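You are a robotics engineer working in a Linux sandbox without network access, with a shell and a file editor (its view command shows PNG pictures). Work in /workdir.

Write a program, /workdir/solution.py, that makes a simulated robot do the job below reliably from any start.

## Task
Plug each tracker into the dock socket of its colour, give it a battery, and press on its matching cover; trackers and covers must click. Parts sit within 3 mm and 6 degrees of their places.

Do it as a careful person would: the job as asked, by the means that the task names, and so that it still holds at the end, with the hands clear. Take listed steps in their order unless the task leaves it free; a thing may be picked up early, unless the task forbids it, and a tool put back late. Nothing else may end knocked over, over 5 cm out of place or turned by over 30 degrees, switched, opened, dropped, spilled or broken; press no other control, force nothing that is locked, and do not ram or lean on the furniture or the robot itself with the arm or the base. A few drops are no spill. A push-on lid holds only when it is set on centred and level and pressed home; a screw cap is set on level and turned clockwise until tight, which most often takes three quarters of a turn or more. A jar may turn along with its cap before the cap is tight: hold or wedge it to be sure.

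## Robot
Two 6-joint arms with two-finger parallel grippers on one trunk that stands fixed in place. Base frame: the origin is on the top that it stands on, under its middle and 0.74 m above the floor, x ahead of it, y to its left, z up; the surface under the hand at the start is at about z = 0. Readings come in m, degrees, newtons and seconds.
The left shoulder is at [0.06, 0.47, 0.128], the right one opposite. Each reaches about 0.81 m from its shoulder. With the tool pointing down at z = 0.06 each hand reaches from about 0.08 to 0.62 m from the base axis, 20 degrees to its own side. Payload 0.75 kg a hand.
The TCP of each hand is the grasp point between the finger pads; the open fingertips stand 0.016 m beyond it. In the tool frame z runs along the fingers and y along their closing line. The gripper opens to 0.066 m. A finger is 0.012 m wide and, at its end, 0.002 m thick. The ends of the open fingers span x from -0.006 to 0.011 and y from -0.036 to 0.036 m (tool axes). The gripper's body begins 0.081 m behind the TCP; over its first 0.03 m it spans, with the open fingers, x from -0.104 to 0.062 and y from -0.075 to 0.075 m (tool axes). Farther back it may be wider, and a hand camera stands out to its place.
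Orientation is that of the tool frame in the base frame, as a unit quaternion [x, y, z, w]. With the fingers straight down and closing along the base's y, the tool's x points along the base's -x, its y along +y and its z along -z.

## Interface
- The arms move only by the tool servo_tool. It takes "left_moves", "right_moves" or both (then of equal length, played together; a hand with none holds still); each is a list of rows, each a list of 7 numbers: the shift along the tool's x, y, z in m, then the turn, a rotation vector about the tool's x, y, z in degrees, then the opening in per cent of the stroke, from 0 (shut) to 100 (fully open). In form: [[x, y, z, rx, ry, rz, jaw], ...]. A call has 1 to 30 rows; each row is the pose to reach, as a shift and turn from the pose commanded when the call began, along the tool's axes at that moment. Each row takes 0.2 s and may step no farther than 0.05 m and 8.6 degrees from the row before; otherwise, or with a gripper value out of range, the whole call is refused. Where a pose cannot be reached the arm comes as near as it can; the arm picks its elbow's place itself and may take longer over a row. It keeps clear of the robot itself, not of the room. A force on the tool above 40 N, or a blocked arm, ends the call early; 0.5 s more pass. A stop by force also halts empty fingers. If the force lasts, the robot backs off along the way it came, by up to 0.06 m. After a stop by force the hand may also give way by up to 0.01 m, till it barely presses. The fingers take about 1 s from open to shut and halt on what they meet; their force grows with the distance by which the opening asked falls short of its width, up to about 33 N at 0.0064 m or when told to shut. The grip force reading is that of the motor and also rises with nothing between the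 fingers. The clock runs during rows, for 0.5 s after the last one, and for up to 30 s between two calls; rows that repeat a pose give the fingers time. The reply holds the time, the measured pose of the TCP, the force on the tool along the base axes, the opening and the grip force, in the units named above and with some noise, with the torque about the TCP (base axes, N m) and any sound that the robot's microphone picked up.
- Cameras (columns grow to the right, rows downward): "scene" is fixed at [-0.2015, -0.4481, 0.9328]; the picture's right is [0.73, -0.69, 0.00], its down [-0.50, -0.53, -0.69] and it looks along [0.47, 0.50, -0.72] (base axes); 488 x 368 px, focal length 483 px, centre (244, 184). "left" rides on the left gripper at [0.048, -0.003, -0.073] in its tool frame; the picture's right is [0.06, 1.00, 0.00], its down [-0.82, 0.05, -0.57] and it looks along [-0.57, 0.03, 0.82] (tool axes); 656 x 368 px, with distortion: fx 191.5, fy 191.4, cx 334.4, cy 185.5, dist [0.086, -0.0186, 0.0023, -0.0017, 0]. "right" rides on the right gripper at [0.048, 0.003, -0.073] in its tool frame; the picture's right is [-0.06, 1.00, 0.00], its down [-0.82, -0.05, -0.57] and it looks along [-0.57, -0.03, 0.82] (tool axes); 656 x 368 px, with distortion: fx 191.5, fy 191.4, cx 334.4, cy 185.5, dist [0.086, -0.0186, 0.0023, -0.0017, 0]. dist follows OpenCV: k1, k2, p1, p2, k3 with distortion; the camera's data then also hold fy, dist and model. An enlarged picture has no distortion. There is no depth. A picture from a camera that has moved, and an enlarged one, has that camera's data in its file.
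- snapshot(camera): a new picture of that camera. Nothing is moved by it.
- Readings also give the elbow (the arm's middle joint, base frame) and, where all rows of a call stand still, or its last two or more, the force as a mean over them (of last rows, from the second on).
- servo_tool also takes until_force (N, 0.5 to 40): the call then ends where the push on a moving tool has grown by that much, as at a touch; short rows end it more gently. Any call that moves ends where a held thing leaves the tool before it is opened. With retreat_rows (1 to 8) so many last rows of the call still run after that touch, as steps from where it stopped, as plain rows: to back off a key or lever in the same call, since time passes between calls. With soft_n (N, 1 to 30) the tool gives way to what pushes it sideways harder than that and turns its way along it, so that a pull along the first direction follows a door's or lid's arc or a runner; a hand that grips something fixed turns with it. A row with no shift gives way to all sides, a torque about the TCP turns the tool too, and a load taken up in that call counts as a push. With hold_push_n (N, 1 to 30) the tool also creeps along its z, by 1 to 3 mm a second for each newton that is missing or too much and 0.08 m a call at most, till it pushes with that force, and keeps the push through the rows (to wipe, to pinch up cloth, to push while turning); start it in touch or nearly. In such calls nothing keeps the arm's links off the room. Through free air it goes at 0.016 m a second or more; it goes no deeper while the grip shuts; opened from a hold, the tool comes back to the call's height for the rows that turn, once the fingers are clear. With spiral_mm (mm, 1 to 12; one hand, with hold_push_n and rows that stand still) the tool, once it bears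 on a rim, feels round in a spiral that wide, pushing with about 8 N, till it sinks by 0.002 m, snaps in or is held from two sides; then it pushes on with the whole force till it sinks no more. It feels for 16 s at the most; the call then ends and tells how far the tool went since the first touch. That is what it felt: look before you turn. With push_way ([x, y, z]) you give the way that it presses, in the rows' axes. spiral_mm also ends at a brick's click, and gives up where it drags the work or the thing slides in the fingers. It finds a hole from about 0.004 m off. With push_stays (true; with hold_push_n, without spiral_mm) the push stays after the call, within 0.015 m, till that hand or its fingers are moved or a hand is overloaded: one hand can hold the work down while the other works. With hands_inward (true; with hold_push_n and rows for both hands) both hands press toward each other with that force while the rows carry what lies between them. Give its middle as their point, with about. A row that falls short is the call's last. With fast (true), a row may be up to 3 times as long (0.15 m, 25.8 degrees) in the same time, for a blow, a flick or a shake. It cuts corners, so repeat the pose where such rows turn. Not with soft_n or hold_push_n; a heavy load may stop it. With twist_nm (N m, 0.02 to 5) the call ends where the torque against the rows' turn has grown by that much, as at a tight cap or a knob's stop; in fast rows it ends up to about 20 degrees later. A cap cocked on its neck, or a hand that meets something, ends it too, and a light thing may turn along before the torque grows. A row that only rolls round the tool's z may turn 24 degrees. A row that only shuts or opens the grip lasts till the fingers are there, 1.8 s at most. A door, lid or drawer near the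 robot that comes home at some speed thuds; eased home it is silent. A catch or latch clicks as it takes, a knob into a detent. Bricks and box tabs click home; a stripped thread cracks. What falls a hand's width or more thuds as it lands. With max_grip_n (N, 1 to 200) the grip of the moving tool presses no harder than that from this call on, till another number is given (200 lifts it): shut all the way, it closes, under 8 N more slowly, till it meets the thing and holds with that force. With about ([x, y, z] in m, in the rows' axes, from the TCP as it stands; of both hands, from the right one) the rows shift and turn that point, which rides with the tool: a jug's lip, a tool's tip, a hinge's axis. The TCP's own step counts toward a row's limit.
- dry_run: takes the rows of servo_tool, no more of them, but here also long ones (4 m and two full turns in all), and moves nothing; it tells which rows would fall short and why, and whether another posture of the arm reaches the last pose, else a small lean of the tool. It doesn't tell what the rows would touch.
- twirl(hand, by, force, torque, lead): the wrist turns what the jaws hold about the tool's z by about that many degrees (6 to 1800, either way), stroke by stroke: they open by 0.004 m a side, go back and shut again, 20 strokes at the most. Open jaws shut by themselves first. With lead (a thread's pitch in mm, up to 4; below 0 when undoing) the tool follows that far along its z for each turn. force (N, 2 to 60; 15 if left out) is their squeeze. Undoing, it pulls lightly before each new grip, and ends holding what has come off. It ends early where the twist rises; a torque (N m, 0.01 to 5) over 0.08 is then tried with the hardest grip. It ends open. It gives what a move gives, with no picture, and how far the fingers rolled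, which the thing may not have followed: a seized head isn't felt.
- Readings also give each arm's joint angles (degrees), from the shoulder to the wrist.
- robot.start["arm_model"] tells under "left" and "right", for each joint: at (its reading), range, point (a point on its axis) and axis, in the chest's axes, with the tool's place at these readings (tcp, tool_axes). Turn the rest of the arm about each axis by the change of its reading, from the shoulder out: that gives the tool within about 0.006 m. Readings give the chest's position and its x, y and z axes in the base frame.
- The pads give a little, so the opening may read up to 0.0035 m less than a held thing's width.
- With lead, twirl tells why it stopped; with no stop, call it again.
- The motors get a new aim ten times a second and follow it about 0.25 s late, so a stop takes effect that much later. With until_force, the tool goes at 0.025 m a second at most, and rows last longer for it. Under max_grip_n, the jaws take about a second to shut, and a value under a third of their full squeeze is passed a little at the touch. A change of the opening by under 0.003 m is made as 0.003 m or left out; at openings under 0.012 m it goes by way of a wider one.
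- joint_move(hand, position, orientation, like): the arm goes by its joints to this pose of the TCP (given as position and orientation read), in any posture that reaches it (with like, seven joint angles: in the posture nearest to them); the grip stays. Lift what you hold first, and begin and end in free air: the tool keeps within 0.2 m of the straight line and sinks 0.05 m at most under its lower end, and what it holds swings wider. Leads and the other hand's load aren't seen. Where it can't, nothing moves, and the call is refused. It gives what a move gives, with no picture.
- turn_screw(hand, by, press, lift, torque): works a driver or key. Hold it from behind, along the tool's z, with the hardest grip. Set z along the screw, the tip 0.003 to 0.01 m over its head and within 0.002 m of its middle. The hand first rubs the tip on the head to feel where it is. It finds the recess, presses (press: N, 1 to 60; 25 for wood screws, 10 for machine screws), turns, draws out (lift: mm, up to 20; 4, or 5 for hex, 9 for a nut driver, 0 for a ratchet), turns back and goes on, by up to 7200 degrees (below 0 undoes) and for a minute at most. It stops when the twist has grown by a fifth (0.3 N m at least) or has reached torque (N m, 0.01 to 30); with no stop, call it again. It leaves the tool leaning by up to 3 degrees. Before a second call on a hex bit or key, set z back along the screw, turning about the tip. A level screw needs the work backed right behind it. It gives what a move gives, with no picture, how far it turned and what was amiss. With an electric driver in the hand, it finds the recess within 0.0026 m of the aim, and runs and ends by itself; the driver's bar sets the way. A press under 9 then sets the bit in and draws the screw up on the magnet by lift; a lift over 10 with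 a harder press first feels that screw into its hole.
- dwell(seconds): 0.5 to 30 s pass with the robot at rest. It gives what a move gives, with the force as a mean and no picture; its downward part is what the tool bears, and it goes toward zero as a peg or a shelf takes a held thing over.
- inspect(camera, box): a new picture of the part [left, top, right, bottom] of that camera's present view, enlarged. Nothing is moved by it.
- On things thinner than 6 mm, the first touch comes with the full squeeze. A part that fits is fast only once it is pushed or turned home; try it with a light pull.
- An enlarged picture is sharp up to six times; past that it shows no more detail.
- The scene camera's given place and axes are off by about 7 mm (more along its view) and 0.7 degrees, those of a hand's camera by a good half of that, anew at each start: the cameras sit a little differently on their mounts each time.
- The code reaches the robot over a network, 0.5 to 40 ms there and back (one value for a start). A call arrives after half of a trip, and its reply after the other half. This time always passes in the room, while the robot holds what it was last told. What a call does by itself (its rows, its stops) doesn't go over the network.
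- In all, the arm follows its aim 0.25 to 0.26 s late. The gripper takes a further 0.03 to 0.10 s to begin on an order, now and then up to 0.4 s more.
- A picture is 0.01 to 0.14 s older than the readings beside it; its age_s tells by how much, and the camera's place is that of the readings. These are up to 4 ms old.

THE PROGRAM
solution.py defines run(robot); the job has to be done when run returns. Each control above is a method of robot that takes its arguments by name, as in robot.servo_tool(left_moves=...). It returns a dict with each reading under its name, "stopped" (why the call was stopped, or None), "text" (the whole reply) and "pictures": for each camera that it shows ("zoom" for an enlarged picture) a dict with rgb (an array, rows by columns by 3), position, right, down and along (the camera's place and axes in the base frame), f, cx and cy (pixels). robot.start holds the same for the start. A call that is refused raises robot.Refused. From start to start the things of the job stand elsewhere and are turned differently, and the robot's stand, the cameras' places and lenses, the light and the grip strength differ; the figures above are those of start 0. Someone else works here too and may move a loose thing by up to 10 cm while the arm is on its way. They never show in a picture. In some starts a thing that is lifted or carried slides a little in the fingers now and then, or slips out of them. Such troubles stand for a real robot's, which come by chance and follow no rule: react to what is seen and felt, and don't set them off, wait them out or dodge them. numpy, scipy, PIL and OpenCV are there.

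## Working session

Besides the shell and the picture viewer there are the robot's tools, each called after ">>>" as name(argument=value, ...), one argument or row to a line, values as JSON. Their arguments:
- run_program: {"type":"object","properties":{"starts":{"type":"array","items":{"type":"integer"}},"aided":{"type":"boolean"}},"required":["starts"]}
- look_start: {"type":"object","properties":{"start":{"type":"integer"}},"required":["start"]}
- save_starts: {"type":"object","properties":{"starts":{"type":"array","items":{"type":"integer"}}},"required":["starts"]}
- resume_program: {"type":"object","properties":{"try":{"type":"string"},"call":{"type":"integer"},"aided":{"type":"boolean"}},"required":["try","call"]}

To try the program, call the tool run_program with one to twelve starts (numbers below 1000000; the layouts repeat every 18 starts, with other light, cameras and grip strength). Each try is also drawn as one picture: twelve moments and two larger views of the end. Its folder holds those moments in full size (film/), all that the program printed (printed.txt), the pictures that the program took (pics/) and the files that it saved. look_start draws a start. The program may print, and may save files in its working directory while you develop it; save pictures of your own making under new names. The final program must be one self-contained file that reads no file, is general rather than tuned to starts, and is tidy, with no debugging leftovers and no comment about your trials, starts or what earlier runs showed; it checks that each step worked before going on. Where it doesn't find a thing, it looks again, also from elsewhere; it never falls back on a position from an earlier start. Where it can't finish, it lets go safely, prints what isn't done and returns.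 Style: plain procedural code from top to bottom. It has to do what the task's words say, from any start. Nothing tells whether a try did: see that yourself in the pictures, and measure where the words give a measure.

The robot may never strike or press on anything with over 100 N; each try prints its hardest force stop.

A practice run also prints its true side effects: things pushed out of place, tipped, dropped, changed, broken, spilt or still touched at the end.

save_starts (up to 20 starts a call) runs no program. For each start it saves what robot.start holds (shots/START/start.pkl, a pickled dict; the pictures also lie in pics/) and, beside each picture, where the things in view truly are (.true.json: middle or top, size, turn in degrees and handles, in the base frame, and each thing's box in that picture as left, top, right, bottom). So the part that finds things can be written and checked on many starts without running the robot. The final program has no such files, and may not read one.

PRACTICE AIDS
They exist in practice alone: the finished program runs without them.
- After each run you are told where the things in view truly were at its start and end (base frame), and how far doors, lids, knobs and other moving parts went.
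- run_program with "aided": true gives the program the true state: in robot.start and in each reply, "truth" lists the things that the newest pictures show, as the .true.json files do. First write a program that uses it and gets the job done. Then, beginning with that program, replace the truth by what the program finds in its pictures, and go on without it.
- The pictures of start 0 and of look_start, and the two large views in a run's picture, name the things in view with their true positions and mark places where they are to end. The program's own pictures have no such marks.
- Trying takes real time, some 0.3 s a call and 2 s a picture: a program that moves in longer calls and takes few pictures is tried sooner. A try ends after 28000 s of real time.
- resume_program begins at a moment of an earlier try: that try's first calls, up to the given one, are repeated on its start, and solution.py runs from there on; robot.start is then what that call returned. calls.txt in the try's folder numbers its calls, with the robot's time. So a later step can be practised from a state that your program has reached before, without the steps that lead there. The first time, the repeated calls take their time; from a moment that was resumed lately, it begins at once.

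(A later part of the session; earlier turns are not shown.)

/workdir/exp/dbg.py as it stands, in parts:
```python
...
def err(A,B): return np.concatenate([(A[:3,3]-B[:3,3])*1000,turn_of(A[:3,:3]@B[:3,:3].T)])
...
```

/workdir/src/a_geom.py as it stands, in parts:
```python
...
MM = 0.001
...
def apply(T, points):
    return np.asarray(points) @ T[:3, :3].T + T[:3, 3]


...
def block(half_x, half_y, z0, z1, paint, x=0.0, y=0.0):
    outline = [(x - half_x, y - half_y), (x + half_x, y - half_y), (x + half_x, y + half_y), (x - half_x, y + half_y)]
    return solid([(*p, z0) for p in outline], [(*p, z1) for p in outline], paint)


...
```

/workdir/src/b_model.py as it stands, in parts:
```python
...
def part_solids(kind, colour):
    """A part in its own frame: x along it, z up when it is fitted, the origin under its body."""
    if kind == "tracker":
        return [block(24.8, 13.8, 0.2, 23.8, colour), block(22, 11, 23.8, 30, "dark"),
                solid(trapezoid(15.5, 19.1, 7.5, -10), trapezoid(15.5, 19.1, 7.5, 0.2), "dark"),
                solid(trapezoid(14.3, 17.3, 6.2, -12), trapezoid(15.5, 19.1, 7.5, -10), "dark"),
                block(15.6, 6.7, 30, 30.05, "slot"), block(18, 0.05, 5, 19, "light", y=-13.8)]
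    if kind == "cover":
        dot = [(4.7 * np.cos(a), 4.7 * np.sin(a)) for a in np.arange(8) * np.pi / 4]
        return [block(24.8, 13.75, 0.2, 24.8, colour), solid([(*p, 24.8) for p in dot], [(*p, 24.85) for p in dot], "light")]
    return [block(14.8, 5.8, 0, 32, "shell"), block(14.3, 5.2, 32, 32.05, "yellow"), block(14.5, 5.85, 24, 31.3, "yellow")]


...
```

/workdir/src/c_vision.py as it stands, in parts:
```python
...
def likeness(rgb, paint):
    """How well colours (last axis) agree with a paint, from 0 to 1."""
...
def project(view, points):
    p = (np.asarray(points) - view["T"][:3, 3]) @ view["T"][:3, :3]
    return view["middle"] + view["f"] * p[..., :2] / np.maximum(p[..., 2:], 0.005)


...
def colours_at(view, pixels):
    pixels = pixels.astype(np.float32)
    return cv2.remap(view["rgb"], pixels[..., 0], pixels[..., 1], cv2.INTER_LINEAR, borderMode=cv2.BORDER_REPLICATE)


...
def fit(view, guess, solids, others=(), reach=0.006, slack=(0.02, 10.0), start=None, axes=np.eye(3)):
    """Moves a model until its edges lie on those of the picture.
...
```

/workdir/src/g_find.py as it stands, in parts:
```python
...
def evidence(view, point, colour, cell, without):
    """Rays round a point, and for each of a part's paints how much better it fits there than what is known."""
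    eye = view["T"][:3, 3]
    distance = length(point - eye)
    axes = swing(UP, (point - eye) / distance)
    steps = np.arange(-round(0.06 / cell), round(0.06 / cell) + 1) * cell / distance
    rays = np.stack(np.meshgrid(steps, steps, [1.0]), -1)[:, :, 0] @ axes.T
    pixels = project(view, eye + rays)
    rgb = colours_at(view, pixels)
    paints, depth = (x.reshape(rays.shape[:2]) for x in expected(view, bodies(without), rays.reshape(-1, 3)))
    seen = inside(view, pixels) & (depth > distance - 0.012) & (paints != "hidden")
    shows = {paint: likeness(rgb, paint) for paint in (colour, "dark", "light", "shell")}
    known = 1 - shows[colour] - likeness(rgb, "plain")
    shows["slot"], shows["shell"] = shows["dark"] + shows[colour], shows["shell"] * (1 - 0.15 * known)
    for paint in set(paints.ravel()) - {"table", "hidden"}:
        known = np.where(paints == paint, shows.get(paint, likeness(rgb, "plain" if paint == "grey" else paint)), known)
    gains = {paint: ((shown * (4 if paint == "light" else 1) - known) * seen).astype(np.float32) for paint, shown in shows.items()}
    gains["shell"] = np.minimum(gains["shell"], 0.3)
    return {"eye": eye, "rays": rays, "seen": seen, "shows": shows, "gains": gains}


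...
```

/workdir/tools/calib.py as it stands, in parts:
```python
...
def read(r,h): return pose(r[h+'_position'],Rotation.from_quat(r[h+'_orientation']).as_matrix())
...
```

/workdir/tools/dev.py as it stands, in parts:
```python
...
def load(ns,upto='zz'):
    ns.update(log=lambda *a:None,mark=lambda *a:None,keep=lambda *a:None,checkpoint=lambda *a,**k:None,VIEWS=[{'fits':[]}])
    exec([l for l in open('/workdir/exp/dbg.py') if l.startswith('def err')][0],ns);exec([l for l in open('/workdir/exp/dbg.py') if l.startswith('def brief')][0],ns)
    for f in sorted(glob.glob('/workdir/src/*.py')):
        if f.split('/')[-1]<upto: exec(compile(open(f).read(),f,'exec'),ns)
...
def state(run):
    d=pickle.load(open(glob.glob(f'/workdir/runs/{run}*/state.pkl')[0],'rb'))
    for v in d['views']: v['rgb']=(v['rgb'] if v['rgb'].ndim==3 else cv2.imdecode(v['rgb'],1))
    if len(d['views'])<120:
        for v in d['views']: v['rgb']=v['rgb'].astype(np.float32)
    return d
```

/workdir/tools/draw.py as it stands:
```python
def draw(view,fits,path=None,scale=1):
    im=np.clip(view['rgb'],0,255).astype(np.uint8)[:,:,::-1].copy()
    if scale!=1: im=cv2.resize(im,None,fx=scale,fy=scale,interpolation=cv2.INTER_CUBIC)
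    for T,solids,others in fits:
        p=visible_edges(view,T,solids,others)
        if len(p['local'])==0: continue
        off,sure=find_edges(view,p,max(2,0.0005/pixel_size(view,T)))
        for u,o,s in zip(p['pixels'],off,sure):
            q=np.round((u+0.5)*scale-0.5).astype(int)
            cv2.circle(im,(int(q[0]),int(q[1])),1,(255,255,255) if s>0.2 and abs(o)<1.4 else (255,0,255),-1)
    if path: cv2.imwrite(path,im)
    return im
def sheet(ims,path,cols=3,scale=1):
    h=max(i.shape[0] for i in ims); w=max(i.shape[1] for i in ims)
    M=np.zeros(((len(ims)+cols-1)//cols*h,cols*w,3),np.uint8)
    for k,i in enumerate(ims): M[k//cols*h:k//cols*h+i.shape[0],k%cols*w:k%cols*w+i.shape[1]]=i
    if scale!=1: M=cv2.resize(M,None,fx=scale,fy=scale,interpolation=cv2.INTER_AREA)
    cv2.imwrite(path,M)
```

```bash
cd /workdir && cat src/i_survey.py src/j_handle.py src/k_main.py; cat exp/dbg.py tools/build.py
```

```text
# ---------------------------------------------------------------- getting to know the table

def stow(robot, hand):
    """Folds an arm away over its own side of the table."""
    goal = tucked(np.zeros(6))
    return np.abs(angles(hand) - goal).max() < 8 or travel(robot, hand, goal)


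def visit(robot, hand, T):
    """Takes one hand to a pose while the other keeps out of the way."""
    goal = posture(hand, T)
    stow(robot, HANDS[hand == "left"])
    return np.isfinite(strain(hand, goal, 0.0)) and travel(robot, hand, goal)


def lookouts(hand):
    """Tool poses high over the hand's half of the table; the first three show all of it."""
    side = np.sign(ARMS[hand]["shoulder"][1])
    places = ((0.29, 0.12, -90), (0.30, 0.30, -90), (0.31, 0.48, -90), (0.15, 0.2, 0), (0.38, 0.2, -180), (0.38, 0.36, 0), (0.27, 0.3, 90))
    return [aimed([x, y * side, 0.27], 0, 0, 0, roll * side) for x, y, roll in places]


def set_up(robot):
    """Measures the cameras' colours and mounts, finds the dock and calibrates both arms on it."""
    mounts, sightings = {}, []
    for hand in HANDS:
        best = (ARMS[hand]["mount"], 0.0)
        for number, T in enumerate(lookouts(hand)):
            if visit(robot, hand, T):
                view = look(robot, hand)
                ARMS[hand]["tint"] = ARMS[hand]["tint"] * measure_tint(view)
                if WORLD["dock"] is None:
                    WORLD["dock"], WORLD["sockets"] = find_dock(view) or (None, {})
                best = max(best, measure_mount(robot, hand), key=lambda found: found[1])
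                log("mount", hand, err(best[0], ARMS[hand]["camera"]).round(1), round(best[1], 2), ARMS[hand]["tint"], WORLD["dock"] is not None)  #D
                if best[1] > 0.93 - 0.08 * number and WORLD["dock"] is not None:
                    break
        mounts[hand] = ARMS[hand]["mount"] = best[0]
    if WORLD["dock"] is None:
        return False
    for hand in HANDS:
        for T in dock_views(hand):
            if visit(robot, hand, T):
                view = look(robot, hand, apply(WORLD["dock"], grid((-0.12, -0.03, 0), (0.12, 0.03, 0), 1)), 0.03)
                seen = sight_dock(view)
                if seen is not None:
                    sightings.append((hand, view, *seen))
                    calibrate(sightings, mounts)
                log("dock view", hand, seen is not None and round(calibrate(sightings, mounts), 2))  #D
    return all(sum(sighting[0] == hand for sighting in sightings) >= 2 for hand in HANDS)


def forget(part):
    WORLD["parts"] = [other for other in WORLD["parts"] if other is not part]


def notice(robot, hand, near=None):
    """Looks round from where the hand is and takes in the parts that are new there; tells whether there were any."""
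    view = look(robot, hand) if near is None else look(robot, hand, near[None], 0.11)
    eye, news = view["T"][:3, 3], []
    for point, colour in strangers(view):
        steep = (eye - point)[2] > 0.5 * length(eye - point)
        if steep and not any(part["colour"] == colour and length(middle_of(part) - point) < 0.03 for part in news):
            loose = [part for part in WORLD["parts"] if part["colour"] == colour and part is not ARMS[hand]["held"]]
            known = next((part for part in loose if length(middle_of(part) - point) < 0.035), None)
            found = recognise(look(robot, hand, point[None], 0.06), point, colour, known)
            if found:
                forget(known)
                WORLD["parts"].append(found)
                news.append(found)
    return bool(news)


def loose_parts(kind, colour=None):
    return [part for part in WORLD["parts"] if part["kind"] == kind and (kind == "battery" or part["colour"] == colour)]


def search(robot, enough):
    """Goes from lookout to lookout until enough has been found."""
    for numbers, hand in itertools.product((range(3), range(3, 7)), HANDS):
        for number in numbers:
            if enough():
                return True
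            if visit(robot, hand, lookouts(hand)[number]):
                notice(robot, hand)
    return enough()


def survey(robot):
    """Finds the leaflet, the holders and the parts."""
    views = []
    for numbers in (range(3), range(3, 7)):
        if len(WORLD["props"]) < len(prop_solids()):
            for hand, number in itertools.product(HANDS, numbers):
                if visit(robot, hand, lookouts(hand)[number]):
                    views.append(look(robot, hand))
            WORLD["props"] = find_props(views)
    search(robot, lambda: len(loose_parts("battery")) >= 3
           and all(loose_parts(kind, colour) for kind in ("tracker", "cover") for colour in COLOURS))


# ---------------------------------------------------------------- taking and setting down

def rise(robot, hand, height=HOVER):
    return glide(robot, hand, shifted(tool(hand), UP * height), 0.012)


def let_go(robot, hand):
    """Opens the fingers no wider than there is room for, and lifts them clear."""
    arm = ARMS[hand]
    part, arm["held"] = arm["held"], None
    grip(robot, hand, best_opening(hand, tool(hand), part["width"], obstacles(part))[0])
    rise(robot, hand)


def still_held(robot, hand):
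    """Tells whether the part is still between the fingers; if not, looks where it has fallen."""
    arm = ARMS[hand]
    if arm["held"] and arm["width"] < arm["held"]["width"] - 0.006:
        log("  LOST", arm["width"], tool(hand)[:3, 3])  #D
        forget(arm["held"])
        arm["held"] = None
        rise(robot, hand, max(0.2 - tool(hand)[2, 3], 0.02))
        grip(robot, hand, 0.066)
        notice(robot, hand)
    return arm["held"] is not None


def measure_grip(robot, hand, also=()):
    """Finds how the part sits in the fingers, where it may have slid or swung; gives the picture."""
    part = ARMS[hand]["held"]
    view = look(robot, hand, np.vstack([apply(part["T"], corners_of(part)), *also]), 0.014)
    hand_pose, others = view["tool"], bodies(part)
    guess = hand_pose @ part["grip"]
    found = evidence(view, middle_of(part), part["colour"], 0.001, part)
    options = {"reach": 0.004, "slack": ((0.01, 0.002, 0.01), (2.0, 20.0, 2.0)), "axes": hand_pose[:3, :3]}
    best = weigh(view, part, guess, found, others, **options)
    if best["agree"] < 0.75 or best["right"] < 0.9 or apart(best["T"], guess)[0] > 0.002:
        best["merit"] *= 1.04
        for angle, sag in itertools.product((0, -15, 15, -32, 32), (0.0, 0.005, 0.01)):
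            swung = hand_pose @ pose(TIP) @ spin(y=angle) @ pose(-TIP) @ part["grip"]
            other = weigh(view, part, shifted(swung, -UP * sag), found, others, **options)
            best = max(best, other, key=lambda trial: trial["merit"] * (1 + 0.5 * trial["agree"]))
    log("  grip", brief(best), err(inverse(hand_pose) @ best["T"], part["grip"]).round(1), ARMS[hand]["width"])  #D
    mark(view, best, others)  #D
    part["grip"], part["T"] = inverse(hand_pose) @ best["T"], best["T"]
    return view


def confirm(robot, hand, part):
    """Looks whether a part lies as it was thought to, with nothing new beside it, and takes its exact pose."""
    point = middle_of(part)
    found = recognise(look(robot, hand, point[None], 0.05), point, part["colour"], part)
    if not found:
        forget(part)
        rise(robot, hand, 0.08)
        notice(robot, hand)
        return False
    way, angle = apart(found["T"], part["T"])
    same = found["kind"] == part["kind"] and way < 0.012 and angle < 10
    part["kind"], part["T"] = found["kind"], found["T"]
    return not notice(robot, hand, point) and same


def pick(robot, part, move):
    """Takes a part as planned; tells whether the hand has it."""
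    hand, grasp = move["hand"], move["grasp"]
    arm = ARMS[hand]
    arm["jaw"] = best_opening(hand, part["T"] @ grasp, move["width"], obstacles(part))[0] / 0.00066
    if not visit(robot, hand, shifted(part["T"] @ grasp, UP * HOVER)):
        part.setdefault("failed", []).append((hand, grasp))
        return False
    if not confirm(robot, hand, part):
        return False
    glide(robot, hand, shifted(part["T"] @ grasp, UP * 0.028), 0.01)
    settle(robot, hand, shifted(part["T"] @ grasp, UP * 0.022), TIP, 0.001)
    view = look(robot, hand, apply(part["T"], corners_of(part)), 0.02)
    seen = weigh(view, part, part["T"], evidence(view, middle_of(part), part["colour"], 0.001, part), bodies(part),
                 reach=0.003, slack=((0.01, 0.01, 0.004), (0.7, 0.7, 5.0)))
    log("  close", brief(seen), err(seen["T"], part["T"]).round(1))  #D
    mark(view, seen, bodies(part))  #D
    if seen["right"] < 0.6:
        rise(robot, hand, 0.03)
        return False
    part["T"] = seen["T"]
    for height in (0.012, 0.004, 0.0, 0.0, 0.0):
        miss = apply(part["T"] @ grasp, TIP) + UP * height - apply(tool(hand), TIP)
        log("    down", (miss * 1000).round(1), arm["force"])  #D
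        if height == 0 and miss[2] > -0.0012 or nudge(robot, hand, miss)["stopped"]:
            break
    if apply(tool(hand), TIP)[2] < apply(part["T"] @ grasp, TIP)[2] + 0.004:
        grip(robot, hand, 0)
    if not -0.004 < arm["width"] - move["width"] < 0.003 or arm["jaw"] > 0:
        log("  BAD GRASP", arm["width"], move["width"])  #D
        part.setdefault("failed", []).append((hand, grasp))
        grip(robot, hand, max(arm["width"], move["width"]) + 0.008)
        rise(robot, hand)
        return False
    part["grip"], part["width"], part["failed"], arm["held"] = inverse(tool(hand)) @ part["T"], move["width"], [], part
    part["grip"][1, 3] = inverse(grasp)[1, 3]
    rise(robot, hand)
    return still_held(robot, hand)


def set_down(robot, hand, target):
    """Stands the held part on the table right under it."""
    part = ARMS[hand]["held"]
    glide(robot, hand, shifted(target, UP * 0.016) @ inverse(part["grip"]), 0.01)
    if still_held(robot, hand):
        measure_grip(robot, hand)
        settle(robot, hand, shifted(target, UP * 0.007) @ inverse(part["grip"]), part["grip"][:3, 3], 0.003)
        lower(robot, hand, 0.016)
    if still_held(robot, hand):
        part["T"] = pose([*part["T"][:2, 3], target[2, 3]], target[:3, :3])
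        lying = part["T"]
        let_go(robot, hand)
        part["T"] = lying


# ---------------------------------------------------------------- fitting

def seen_seat(view, target, part):
    """The seat as this picture has it, from the edges of the dock and of what is fitted in it."""
    solids = dock_solids(WORLD["sockets"])
    for other in WORLD["fitted"]:
        solids += [solid(*np.split(apply(inverse(WORLD["dock"]) @ other["T"], s["corners"]) / MM, 2), s["paint"]) for s in solids_of(other)]
    held = [(part["T"], solids_of(part))]
    dock, agree, count = fit(view, WORLD["dock"], solids, held, reach=0.003, slack=((0.003, 0.003, 0.0015), 0.3))
    log("  seat", err(dock @ inverse(WORLD["dock"]) @ target, target).round(1), round(agree, 2), count)  #D
    VIEWS[-1]["fits"].append((dock, solids, held))  #D
    return dock @ inverse(WORLD["dock"]) @ target if agree > 0.5 and count > 40 else target


def line_up(robot, hand, target, aside):
    """Brings the held part just over the mouth of its seat; gives the seat as seen from there, or None."""
    part = ARMS[hand]["held"]
    over = UP * (ENTRY[part["kind"]] + 0.003) + aside
    mouth = np.array([0, 0, corners_of(part)[:, 2].min()])
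    glide(robot, hand, shifted(target, over + UP * 0.01) @ inverse(part["grip"]), 0.01)
    for _ in range(4):
        if not still_held(robot, hand):
            return None
        view = measure_grip(robot, hand, [apply(target, grid((-0.035, -0.03, 0), (0.035, 0.03, 0), 1))])
        seen = seen_seat(view, target, part)
        goal = shifted(seen, over)
        miss, angle = apply(goal, mouth) - apply(part["T"], mouth), apart(goal, part["T"])[1]
        log("  miss", (miss * 1000).round(1), round(angle, 1))  #D
        if length(miss[:2]) < 0.0006 and abs(miss[2]) < 0.0025 and angle < 1.6:
            break
        if angle > 8:
            rise(robot, hand, 0.03)
            return None
        settle(robot, hand, goal @ inverse(part["grip"]), apply(part["grip"], mouth), 0.0004)
    return seen


def push_with_tips(robot, hand, part, target, limit, step):
    """Presses on the top of a part that stands in its seat, with the fingertips."""
    top = apply(target, [0, 0, corners_of(part)[:, 2].max()])
    grip(robot, hand, max(part["width"] - 0.012, 0))
    goal = shifted(tool(hand), top + UP * 0.011 - apply(tool(hand), TIP))
    glide(robot, hand, shifted(goal, UP * 0.008), 0.01)
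    settle(robot, hand, goal, TIP, 0.0007)
    lower(robot, hand, 0.014)
    press(robot, hand, 0.012, limit, step)
    rise(robot, hand, 0.035)


def seated(robot, hand, part, target):
    """Looks whether a part that was let go sits on its seat; takes the pose that it has."""
    view = look(robot, hand, apply(target, corners_of(part)), 0.03)
    part["T"] = target
    found = evidence(view, middle_of(part), part["colour"], 0.001, part)
    tries = [weigh(view, part, shifted(target, UP * height), found, bodies(part), reach=0.003, slack=((0.002, 0.002, 0.006), 2.0))
             for height in (0.0, 0.005, 0.01)]
    best = max(tries, key=lambda trial: trial["merit"] * (1 + 0.5 * trial["agree"]))
    part["T"] = best["T"]
    log("  seated", brief(best), err(best["T"], target).round(1))  #D
    mark(view, best, bodies(part))  #D
    way, angle = apart(best["T"], target)
    return best["right"] > 0.7 and best["agree"] > 0.3 and way < 0.003 and angle < 6


def insert(robot, hand, target):
    """Sets the held part into its seat and presses it home; tells whether it is fitted."""
    part = ARMS[hand]["held"]
    kind, clicks = part["kind"], WORLD["clicks"]
    for aside in ((0, 0), (0, 0), (0.0008, 0), (-0.0008, 0), (0, 0.0008), (0, -0.0008)):
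        seen = line_up(robot, hand, target, np.array([*aside, 0]))
        if seen is None:
            return False
        lower(robot, hand, ENTRY[kind] + 0.006)
        height = part["T"][2, 3] - seen[2, 3]
        log("  stands at", err(part["T"], seen).round(1))  #D
        if height < ENTRY[kind] - 0.004 or kind == "cover" or WORLD["clicks"] > clicks:
            break
        rise(robot, hand, 0.012)
    else:
        rise(robot, hand, 0.03)
        return False
    if kind != "battery" and WORLD["clicks"] == clicks:
        press(robot, hand, height + 0.004, 33)
    else:
        nudge(robot, hand, UP * 0.004)
    let_go(robot, hand)
    for step in (0.004, 0.01, 0.02):
        home = seated(robot, hand, part, target)
        if WORLD["clicks"] > clicks or home and kind == "battery":
            return True
        if length((part["T"] - target)[:2, 3]) > 0.003 or apart(part["T"], target)[1] > 8:
            return False
        push_with_tips(robot, hand, part, target, 12 if kind == "battery" else 60, step)
    return WORLD["clicks"] > clicks


def deliver(robot, hand, goals):
    """Carries the held part to a seat, or else to a place on its way there; gives the seat's number if it was fitted."""
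    part = ARMS[hand]["held"]
    for attempt in range(6):
        if not still_held(robot, hand):
            return None
        measure_grip(robot, hand)
        move = plan(part, goals, hand, direct=attempt < 3)
        if move is None:
            break
        log(" deliver", move["goal"], move["target"][:3, 3].round(3), round(move["cost"], 1))  #D
        hold = part["grip"]
        if not visit(robot, hand, shifted(move["target"], UP * HOVER) @ inverse(hold)) or not still_held(robot, hand):
            continue
        measure_grip(robot, hand)
        if apart(hold, part["grip"])[1] > 6:
            continue
        if move["goal"] is not None:
            checkpoint(robot, "insert", hand=hand, target=move["target"])  #D
            if insert(robot, hand, move["target"]):
                part["T"] = move["target"]
                return move["goal"]
        elif not notice(robot, hand, move["target"][:3, 3]):
            set_down(robot, hand, move["target"])
    if still_held(robot, hand):
        lower(robot, hand, 0.12)
        let_go(robot, hand)
    return None


# ---------------------------------------------------------------- the job

def install(robot, kind, colours):
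    """Fits one part of this kind at one of these sockets; gives that socket's colour, or None."""
    sockets = [(colour, turned) for colour in colours for turned in ((0,) if kind == "tracker" else (0, 180))]
    goals = [seat(kind, colour) @ spin(z=turned) for colour, turned in sockets]
    for _ in range(16):
        checkpoint(robot, kind)  #D
        if not search(robot, lambda: bool(loose_parts(kind, colours[0]))):
            return None
        moves = [(plan(part, goals), part) for part in loose_parts(kind, colours[0])]
        move, part = min(moves, key=lambda pair: pair[0]["cost"] if pair[0] else np.inf)
        if move is None:
            log("NO PLAN", kind, colours)  #D
            return None
        log("PICK", kind, part["colour"], move["hand"], part["T"][:2, 3].round(3), up_axis(part["T"]), "w", move["width"], "lean", np.degrees(np.arccos(-(part["T"] @ move["grasp"])[2, 2])).round(), "cost", round(move["cost"], 1), len(move["steps"]) // 2)  #D
        if pick(robot, part, move):
            number = deliver(robot, move["hand"], goals)
            if number is not None:
                forget(part)
                WORLD["fitted"].append(part)
                return sockets[number][0]
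    return None


def run(robot):
    for hand in HANDS:
        ARMS[hand] = learn_arm(robot, hand)
    note(robot.start)
    done = {"tracker": [], "battery": [], "cover": []}
    WORLD["done"] = done  #D
    if set_up(robot):
        survey(robot)
        work(robot, done)
    for hand in HANDS:
        stow(robot, hand)
    missing = [f"{colour} {kind}" for kind in done for colour in COLOURS if colour not in done[kind]]
    print("Not done: " + ", ".join(missing) if missing else "All three trackers are plugged in, with battery and cover.")


def work(robot, done):
    for colour in COLOURS:
        if colour not in done["tracker"] and install(robot, "tracker", [colour]):
            done["tracker"].append(colour)
    for _ in COLOURS:
        empty = [colour for colour in done["tracker"] if colour not in done["battery"]]
        colour = install(robot, "battery", empty) if empty else None
        if colour:
            done["battery"].append(colour)
    for colour in done["battery"]:
        if colour not in done["cover"] and install(robot, "cover", [colour]):
            done["cover"].append(colour)
import pickle,time,sys,traceback
np.set_printoptions(precision=2,suppress=True,linewidth=250)
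VIEWS=[];LOG=open('log.txt','w');DEV={}
def log(*a):
    r=DEV.get('robot');print(f"[{r.n}/{len(VIEWS)-1}]",*a,file=LOG,flush=True)
def brief(p): return f"{p['kind'][:3]} {p['colour'][:2]} {(p['T'][:3,3]*1000).round()} up{up_axis(p['T'])} a{p['agree']:.2f} r{p['right']:.2f} v{p['visible']:.2f} m{p['merit']:.0f} {'ok' if p['sound'] else 'POOR'}"
def keep(view,hand):
    v=dict(view);v['rgb']=cv2.imencode('.jpg',np.clip(view['rgb']+0.5,0,255).astype(np.uint8),[1,97,cv2.IMWRITE_JPEG_SAMPLING_FACTOR,cv2.IMWRITE_JPEG_SAMPLING_FACTOR_444])[1];v['tag']=sys._getframe(2).f_code.co_name;v['hand']=hand;v['fits']=[]
    v['parts']=[dict(p) for p in WORLD['parts']];v['fitted']=[dict(p) for p in WORLD['fitted']];VIEWS.append(v)
def mark(view,p,others): VIEWS[-1]['fits'].append((p['T'],solids_of(p),others))
def dump(): pickle.dump({'views':VIEWS,'ARMS':ARMS,'WORLD':WORLD},open('state.pkl','wb'))
def err(A,B): return np.concatenate([(A[:3,3]-B[:3,3])*1000,turn_of(A[:3,:3]@B[:3,:3].T)])
class Rec:
    def __init__(s,robot,n=0): s.r=robot;s.n=n;s.start=robot.start;s.Refused=robot.Refused;DEV['robot']=s
    def __getattr__(s,k):
        f=getattr(s.r,k)
        def g(**a):
            s.n+=1;r=f(**a);s.last=r
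            x=[l for l in r['text'].split('\n') if l.startswith(('heard','stopped'))]
            if x: log('!!',*x)
            return r
        return g
def checkpoint(robot,name,**more):
    A={h:{**a,'lens':{**a['lens'],'rgb':np.zeros(a['lens']['rgb'].shape[:2]+(0,),np.uint8)}} for h,a in ARMS.items()}
    pickle.dump({'n':robot.n,'ARMS':A,'WORLD':WORLD,'name':name,**more},open(f'ck_{robot.n}.pkl','wb'))
def restore(robot):
    import base64,zlib
    d=pickle.loads(zlib.decompress(base64.b64decode(STATE)));ARMS.update(d['ARMS']);WORLD.update(d['WORLD']);robot.n=d['n'];return d
main=run
def resumed(robot):
    d=restore(robot);work(robot,WORLD['done'])
    for h in HANDS: stow(robot,h)
def run(robot):
    robot=Rec(robot);t=time.time()
    try: (resumed if 'STATE' in globals() else main)(robot)
    finally: log('real',round(time.time()-t),'cpu',round(time.process_time()));dump()
"""build.py [exp files or ck_*.pkl ...] : concatenates src (+ exp) to solution.py; with no arguments the final file (no #D lines)"""
import glob,sys,base64,zlib,pickle
s=''.join(open(f).read() for f in sorted(glob.glob('/workdir/src/*.py')))
if len(sys.argv)==1: s=''.join(l for l in s.splitlines(True) if not l.rstrip().endswith('#D'))
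for f in sys.argv[1:]:
    if f.endswith('.pkl'):
        d=pickle.load(open(glob.glob(f)[0],'rb'));print('call',d['n'],d['name'])
        s+='\n\nSTATE=%r\n'%base64.b64encode(zlib.compress(pickle.dumps(d)))
    else: s+='\n\n'+open(f).read()
open('/workdir/solution.py','w').write(s)
compile(s,'solution.py','exec');print(len(s.splitlines()),'lines')
```

```bash
cd /workdir && python3 - <<'E'
import re
s=open('src/g_find.py').read()
s=s.replace('''shows.get(paint, likeness(rgb, "plain" if paint == "grey" else paint)), known)''','''shows[paint] if paint in shows else likeness(rgb, PLAIN.get(paint, paint)), known)''')
open('src/g_find.py','w').write(s)
E
cat tools/show.py tools/dev.py; ls runs/018_start0 | head -50
```

```text
"""show.py run cols scale idx... : overlay fits of kept views"""
exec(open('/workdir/tools/dev.py').read());load(globals());exec(open('/workdir/tools/draw.py').read())
d=state(sys.argv[1]);V=d['views']
if len(sys.argv)==2: print(' '.join(f"{i}:{v['tag']}" for i,v in enumerate(V)));sys.exit()
ims=[]
for i in sys.argv[4:]:
    v=V[int(i)];v['rgb']=v['rgb'].astype(np.float32);im=draw(v,v.get('fits',[]));cv2.putText(im,f"{i} {v['tag']}",(4,16),0,.6,(0,255,255),1);ims.append(im)
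sheet(ims,'/workdir/view/a.png',int(sys.argv[2]),float(sys.argv[3]))
import glob,pickle,numpy as np,cv2,sys
np.set_printoptions(precision=3,suppress=True,linewidth=200)
def load(ns,upto='zz'):
    ns.update(log=lambda *a:None,mark=lambda *a:None,keep=lambda *a:None,checkpoint=lambda *a,**k:None,VIEWS=[{'fits':[]}])
    exec([l for l in open('/workdir/exp/dbg.py') if l.startswith('def err')][0],ns);exec([l for l in open('/workdir/exp/dbg.py') if l.startswith('def brief')][0],ns)
    for f in sorted(glob.glob('/workdir/src/*.py')):
        if f.split('/')[-1]<upto: exec(compile(open(f).read(),f,'exec'),ns)
def pics(run):
    L=pickle.load(open(f'/workdir/runs/{run}/log.pkl','rb'));o={}
    for tag,r,c in L:
        if isinstance(r.get('pictures'),dict) and r['pictures'] and tag not in('mv','jm','start','dw'):
            o[tag]=(list(r['pictures'].values())[0],c)
    return o
def state(run):
    d=pickle.load(open(glob.glob(f'/workdir/runs/{run}*/state.pkl')[0],'rb'))
    for v in d['views']: v['rgb']=(v['rgb'] if v['rgb'].ndim==3 else cv2.imdecode(v['rgb'],1))
    if len(d['views'])<120:
        for v in d['views']: v['rgb']=v['rgb'].astype(np.float32)
    return d
calls.txt
ck_110.pkl
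ck_141.pkl
ck_171.pkl
ck_66.pkl
ck_93.pkl
film
film.png
log.txt
pics
printed.txt
solution.py
state.pkl
```

```bash
cd /workdir && python3 - <<'E'
s=open('src/g_find.py').read()
s=s.replace('''        known = np.where(paints == paint, shows[paint] if paint in shows else likeness(rgb, PLAIN.get(paint, paint)), known)''','''        shown = shows[paint] if paint in shows else likeness(rgb, "plain" if paint == "grey" else paint)
        known = np.where(paints == paint, shown, known)''')
open('src/g_find.py','w').write(s)
E
grep -n "shown = " src/g_find.py; python3 tools/show.py 018 3 0.75 34 36 41 47 48 50
```

```text
107:        shown = shows[paint] if paint in shows else likeness(rgb, "plain" if paint == "grey" else paint)
```

View /workdir/view/a.png

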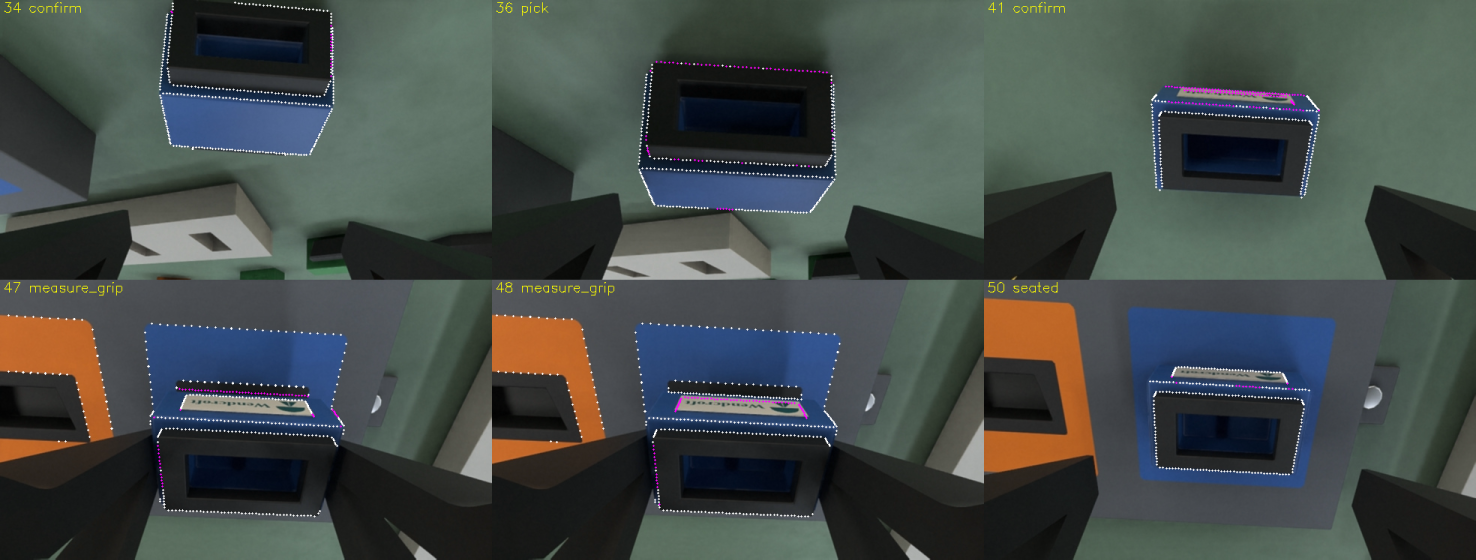

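```bash
cd /workdir && cat > /tmp/lab.py <<'E'
exec(open('/workdir/tools/dev.py').read());load(globals())
d=state('018');V=d['views'];ims=[]
for i in (41,43,44,45,47,48,50):
    v=V[i];T,solids,others=v['fits'][0]
    so=solids[:5]+[dict(solids[5],paint='hidden')]
    so=solids[:5]+[block(21, 0.05, 3, 21, "hidden", y=-13.8)]
    T2,a,n=fit(v,T,so,others,reach=0.002,slack=(0.003,3.0))
    print(i,err(T2,T).round(1),a,n)
    X,Z=np.meshgrid(np.arange(-28,28,0.1),np.arange(32,-4,-0.1))
    P=np.stack([X,np.full_like(X,-13.8),Z],-1)*MM
    im=colours_at(v,project(v,apply(T2,P))).clip(0,255).astype(np.uint8).copy()
    for x in (-24.8,-18,18,24.8): cv2.line(im,(int((x+28)*10),0),(int((x+28)*10),20),(255,255,0))
    for z in (0.2,5,19,23.8): cv2.line(im,(0,int((32-z)*10)),(110,int((32-z)*10)),(255,255,0))
    ims.append(im)
ims.append(ims[0]*0)
cv2.imwrite('/workdir/view/a.png',np.vstack([np.hstack(ims[:4]),np.hstack(ims[4:])])[::1,::1,::-1])
E
python3 /tmp/lab.py
```

```text
41 [ 0.   0.1  0.   0.3 -0.1  0. ] 0.9617486338797814 230
43 [-0.3 -0.2 -0.1 -0.5  0.8  0.2] 0.8714285714285714 327
44 [-0.  0.  0.  0.  0.  0.] 0.9491525423728814 283
45 [-0.  -0.   0.  -0.1  0.  -0.1] 0.8732394366197183 260
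47 [ 1.   0.1 -0.5  0.2 -1.7  0.1] 0.9273743016759777 226
48 [ 0. -0. -0. -0.  0. -0.] 0.9265536723163842 224
50 [-1.   0.   0.2  0.1  2.1 -0. ] 1.0 183
```

View /workdir/view/a.png

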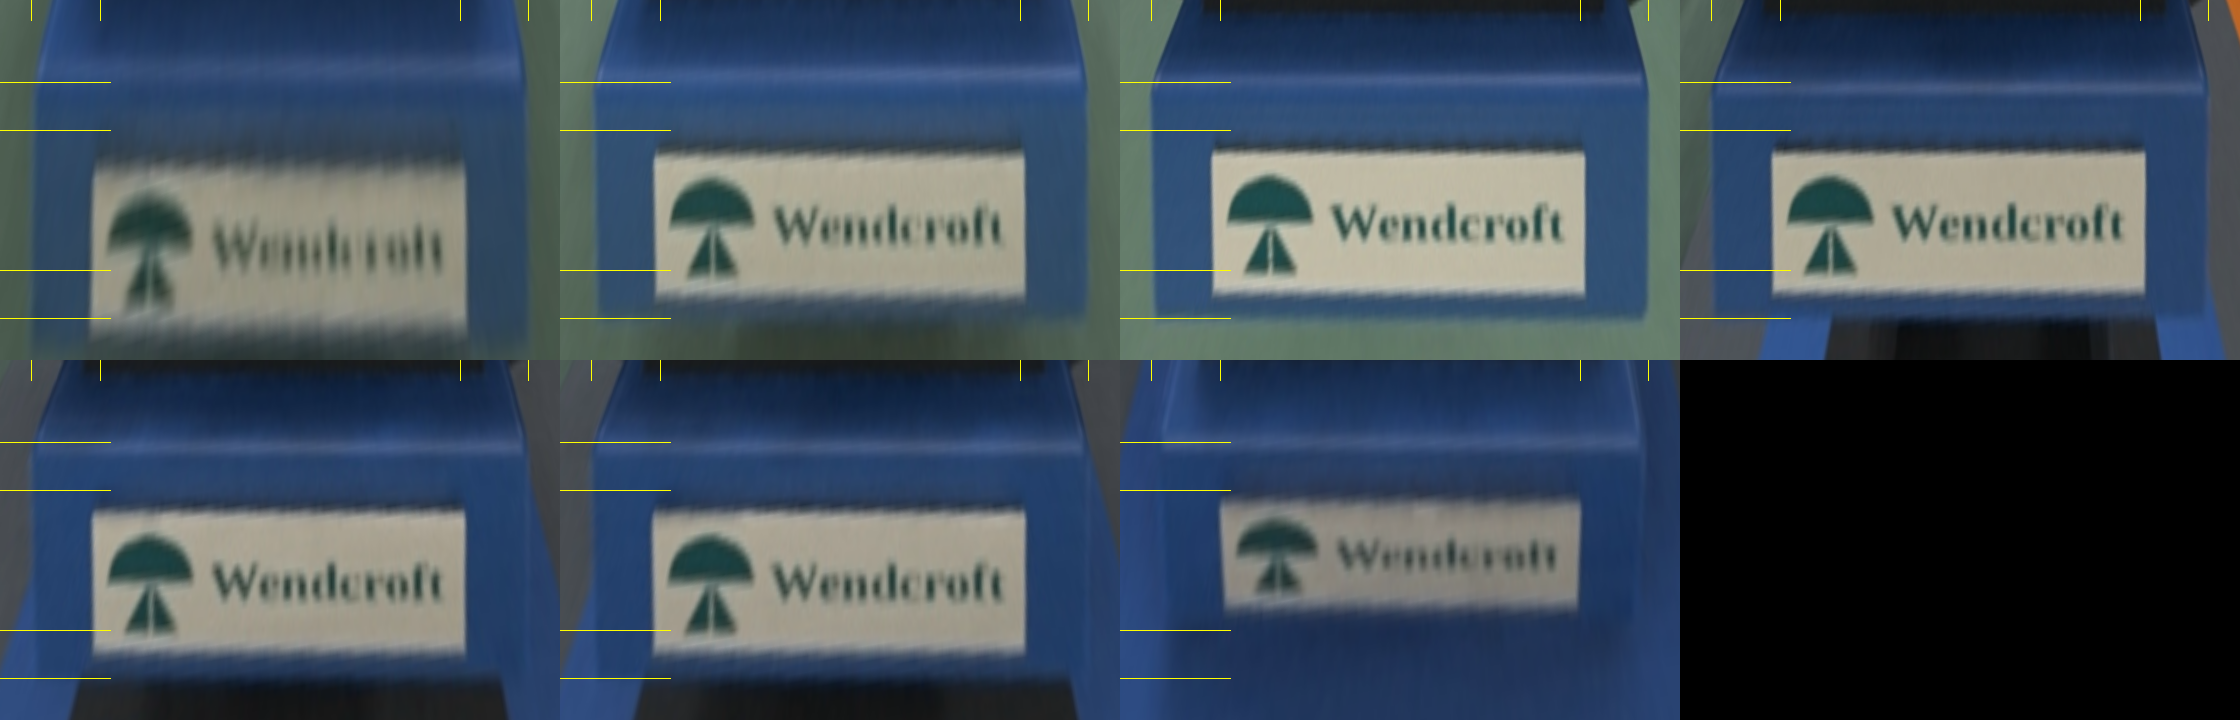

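```bash
cd /workdir && sed -i 's/block(18, 0.05, 5, 19, "light", y=-13.8)/block(18.6, 0.05, 2.6, 16.8, "light", y=-13.8)/' src/b_model.py
python3 tools/build.py exp/dbg.py
```

```text
1572 lines
```

>>> run_program(
  starts=[0,2,4,5],
)

```text
start 0: the program ran to its end; ended at 1433 s after 815 calls; force stops 0; side effects: none; picture: runs/019_start0/film.png
truly, at the start (base frame, m): backup battery middle [0.123, -0.024, 0.016], turned 138.0 degrees; backup battery middle [0.249, 0.08, 0.016], turned -56.0 degrees; backup battery middle [0.483, -0.245, 0.016], turned -105.0 degrees; blue tracker middle [0.205, 0.171, 0.014], turned -24.0 degrees; blue tracker cover middle [0.332, 0.531, 0.013], turned 31.0 degrees; orange tracker middle [0.425, 0.485, 0.014], turned 156.0 degrees; orange tracker cover middle [0.556, 0.308, 0.013], turned 81.0 degrees; green tracker middle [0.186, 0.358, 0.014], turned -170.0 degrees; green tracker cover middle [0.283, 0.465, 0.013], turned 12.0 degrees; battery holder middle [0.335, -0.25, 0.01], turned -90.0 degrees; tracker holder middle [0.335, 0.285, 0.011], turned -90.0 degrees
truly, at the end (base frame, m): backup battery middle [0.335, 0.05, 0.062], turned -89.0 degrees; backup battery middle [0.335, -0.035, 0.062], turned -90.0 degrees; blue tracker middle [0.335, 0.135, 0.043], turned -90.0 degrees; blue tracker cover middle [0.335, 0.135, 0.071], turned -90.0 degrees; orange tracker middle [0.335, 0.05, 0.043], turned -90.0 degrees; orange tracker cover middle [0.556, 0.308, 0.013], turned 81.0 degrees; green tracker middle [0.335, -0.035, 0.043], turned -90.0 degrees; green tracker cover middle [0.283, 0.465, 0.013], turned 12.0 degrees; tracker holder middle [0.335, 0.285, 0.011], turned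 -90.0 degrees; battery holder middle [0.335, -0.25, 0.01], turned -90.0 degrees
Not done: orange battery, green battery, orange cover, green cover

start 2: the program ran to its end; ended at 4012 s after 2317 calls; force stops 145, the hardest at 47 N; side effects: none; picture: runs/019_start2/film.png
truly, at the start (base frame, m): backup battery middle [0.33, -0.227, 0.016], turned 173.0 degrees; backup battery middle [0.202, 0.008, 0.016], turned -134.0 degrees; backup battery middle [0.269, -0.01, 0.016], turned 53.0 degrees; blue tracker middle [0.519, 0.319, 0.014], turned -122.0 degrees; blue tracker cover middle [0.197, 0.326, 0.013], turned -86.0 degrees; orange tracker middle [0.261, 0.146, 0.014], turned 55.0 degrees; orange tracker cover middle [0.396, 0.448, 0.013], turned -49.0 degrees; green tracker middle [0.175, 0.127, 0.014], turned 63.0 degrees; green tracker cover middle [0.222, 0.43, 0.013], turned 43.0 degrees; battery holder middle [0.335, -0.3, 0.01], turned -90.0 degrees; tracker holder middle [0.391, 0.245, 0.011], turned -87.0 degrees; leaflet middle [0.586, -0.102, 0.133], turned -100.0 degrees
truly, at the end (base frame, m): backup battery middle [0.334, -0.003, 0.074], turned -90.0 degrees; backup battery middle [0.335, 0.085, 0.071], turned -90.0 degrees; backup battery middle [0.177, -0.142, 0.006], turned -53.0 degrees; blue tracker middle [0.335, 0.085, 0.043], turned -90.0 degrees; blue tracker cover middle [0.197, 0.326, 0.013], turned -86.0 degrees; orange tracker middle [0.335, 0.0, 0.043], turned -90.0 degrees; orange tracker cover middle [0.396, 0.448, 0.013], turned -49.0 degrees; green tracker middle [0.144, -0.073, 0.021], turned -151.0 degrees; green tracker cover middle [0.222, 0.43, 0.013], turned 43.0 degrees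; battery holder middle [0.335, -0.3, 0.01], turned -90.0 degrees; tracker holder middle [0.391, 0.245, 0.011], turned -87.0 degrees
truly, parts that move: ticket machine cover turns from 0 (shut) to 105 (open) degrees: -0 at the start, -0 to -0 on the way, -0 at the end
Not done: green tracker, blue battery, orange battery, green battery, blue cover, orange cover, green cover

start 4: the program ran to its end; ended at 2180 s after 1279 calls; force stops 46, the hardest at 49 N; side effects: none; picture: runs/019_start4/film.png
truly, at the start (base frame, m): backup battery middle [0.426, -0.119, 0.016], turned -91.0 degrees; backup battery middle [0.136, -0.101, 0.016], turned -39.0 degrees; backup battery middle [0.457, 0.062, 0.016], turned -43.0 degrees; blue tracker middle [0.232, -0.036, 0.014], turned -75.0 degrees; blue tracker cover middle [0.413, 0.128, 0.013], turned 174.0 degrees; orange tracker middle [0.277, 0.448, 0.014], turned -60.0 degrees; orange tracker cover middle [0.448, 0.202, 0.013], turned 39.0 degrees; green tracker middle [0.493, 0.306, 0.014], turned -174.0 degrees; green tracker cover middle [0.167, 0.154, 0.013], turned -134.0 degrees; tracker holder middle [0.335, 0.285, 0.011], turned -90.0 degrees; battery holder middle [0.335, -0.25, 0.01], turned -90.0 degrees; leaflet middle [0.604, 0.037, 0.133], turned -86.0 degrees
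truly, at the end (base frame, m): backup battery middle [0.335, -0.035, 0.062], turned 90.0 degrees; backup battery middle [0.287, 0.128, 0.04], turned -74.0 degrees; backup battery middle [0.335, 0.05, 0.071], turned -90.0 degrees; blue tracker middle [0.335, 0.135, 0.043], turned -90.0 degrees; blue tracker cover middle [0.413, 0.128, 0.013], turned 174.0 degrees; orange tracker middle [0.335, 0.05, 0.043], turned -90.0 degrees; orange tracker cover middle [0.448, 0.202, 0.013], turned 39.0 degrees; green tracker middle [0.335, -0.035, 0.043], turned -90.0 degrees; green tracker cover middle [0.167, 0.154, 0.013], turned -134.0 degrees; tracker holder middle [0.335, 0.285, 0.011], turned -90.0 degrees; battery holder middle [0.335, -0.25, 0.01], turned -90.0 degrees
Not done: blue battery, orange battery, green battery, blue cover, orange cover, green cover

start 5: the program ran to its end; ended at 9096 s after 5168 calls; force stops 489, the hardest at 46 N; side effects: none; picture: runs/019_start5/film.png
truly, at the start (base frame, m): backup battery middle [0.137, -0.335, 0.016], turned 111.0 degrees; backup battery middle [0.318, -0.187, 0.016], turned 129.0 degrees; backup battery middle [0.281, -0.143, 0.016], turned 152.0 degrees; blue tracker middle [0.392, 0.401, 0.014], turned 80.0 degrees; blue tracker cover middle [0.281, 0.36, 0.013], turned 24.0 degrees; orange tracker middle [0.433, 0.1, 0.014], turned 32.0 degrees; orange tracker cover middle [0.483, 0.206, 0.013], turned -126.0 degrees; green tracker middle [0.438, -0.033, 0.014], turned -165.0 degrees; green tracker cover middle [0.149, 0.01, 0.013], turned 6.0 degrees; tracker holder middle [0.335, 0.235, 0.011], turned -90.0 degrees; battery holder middle [0.335, -0.3, 0.01], turned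 -90.0 degrees; leaflet middle [0.63, 0.042, 0.133], turned -89.0 degrees
truly, at the end (base frame, m): backup battery middle [0.159, -0.1, 0.016], turned 0.0 degrees; backup battery middle [0.335, -0.085, 0.062], turned 90.0 degrees; backup battery middle [0.335, 0.0, 0.062], turned -90.0 degrees; blue tracker middle [0.335, 0.085, 0.043], turned -90.0 degrees; blue tracker cover middle [0.281, 0.36, 0.013], turned 24.0 degrees; orange tracker middle [0.335, 0.0, 0.043], turned -90.0 degrees; orange tracker cover middle [0.483, 0.206, 0.013], turned -126.0 degrees; green tracker middle [0.335, -0.085, 0.043], turned -90.0 degrees; green tracker cover middle [0.335, -0.085, 0.071], turned -90.0 degrees; battery holder middle [0.335, -0.3, 0.01], turned -90.0 degrees; tracker holder middle [0.335, 0.235, 0.011], turned -90.0 degrees
Not done: blue battery, orange battery, blue cover, orange cover
```

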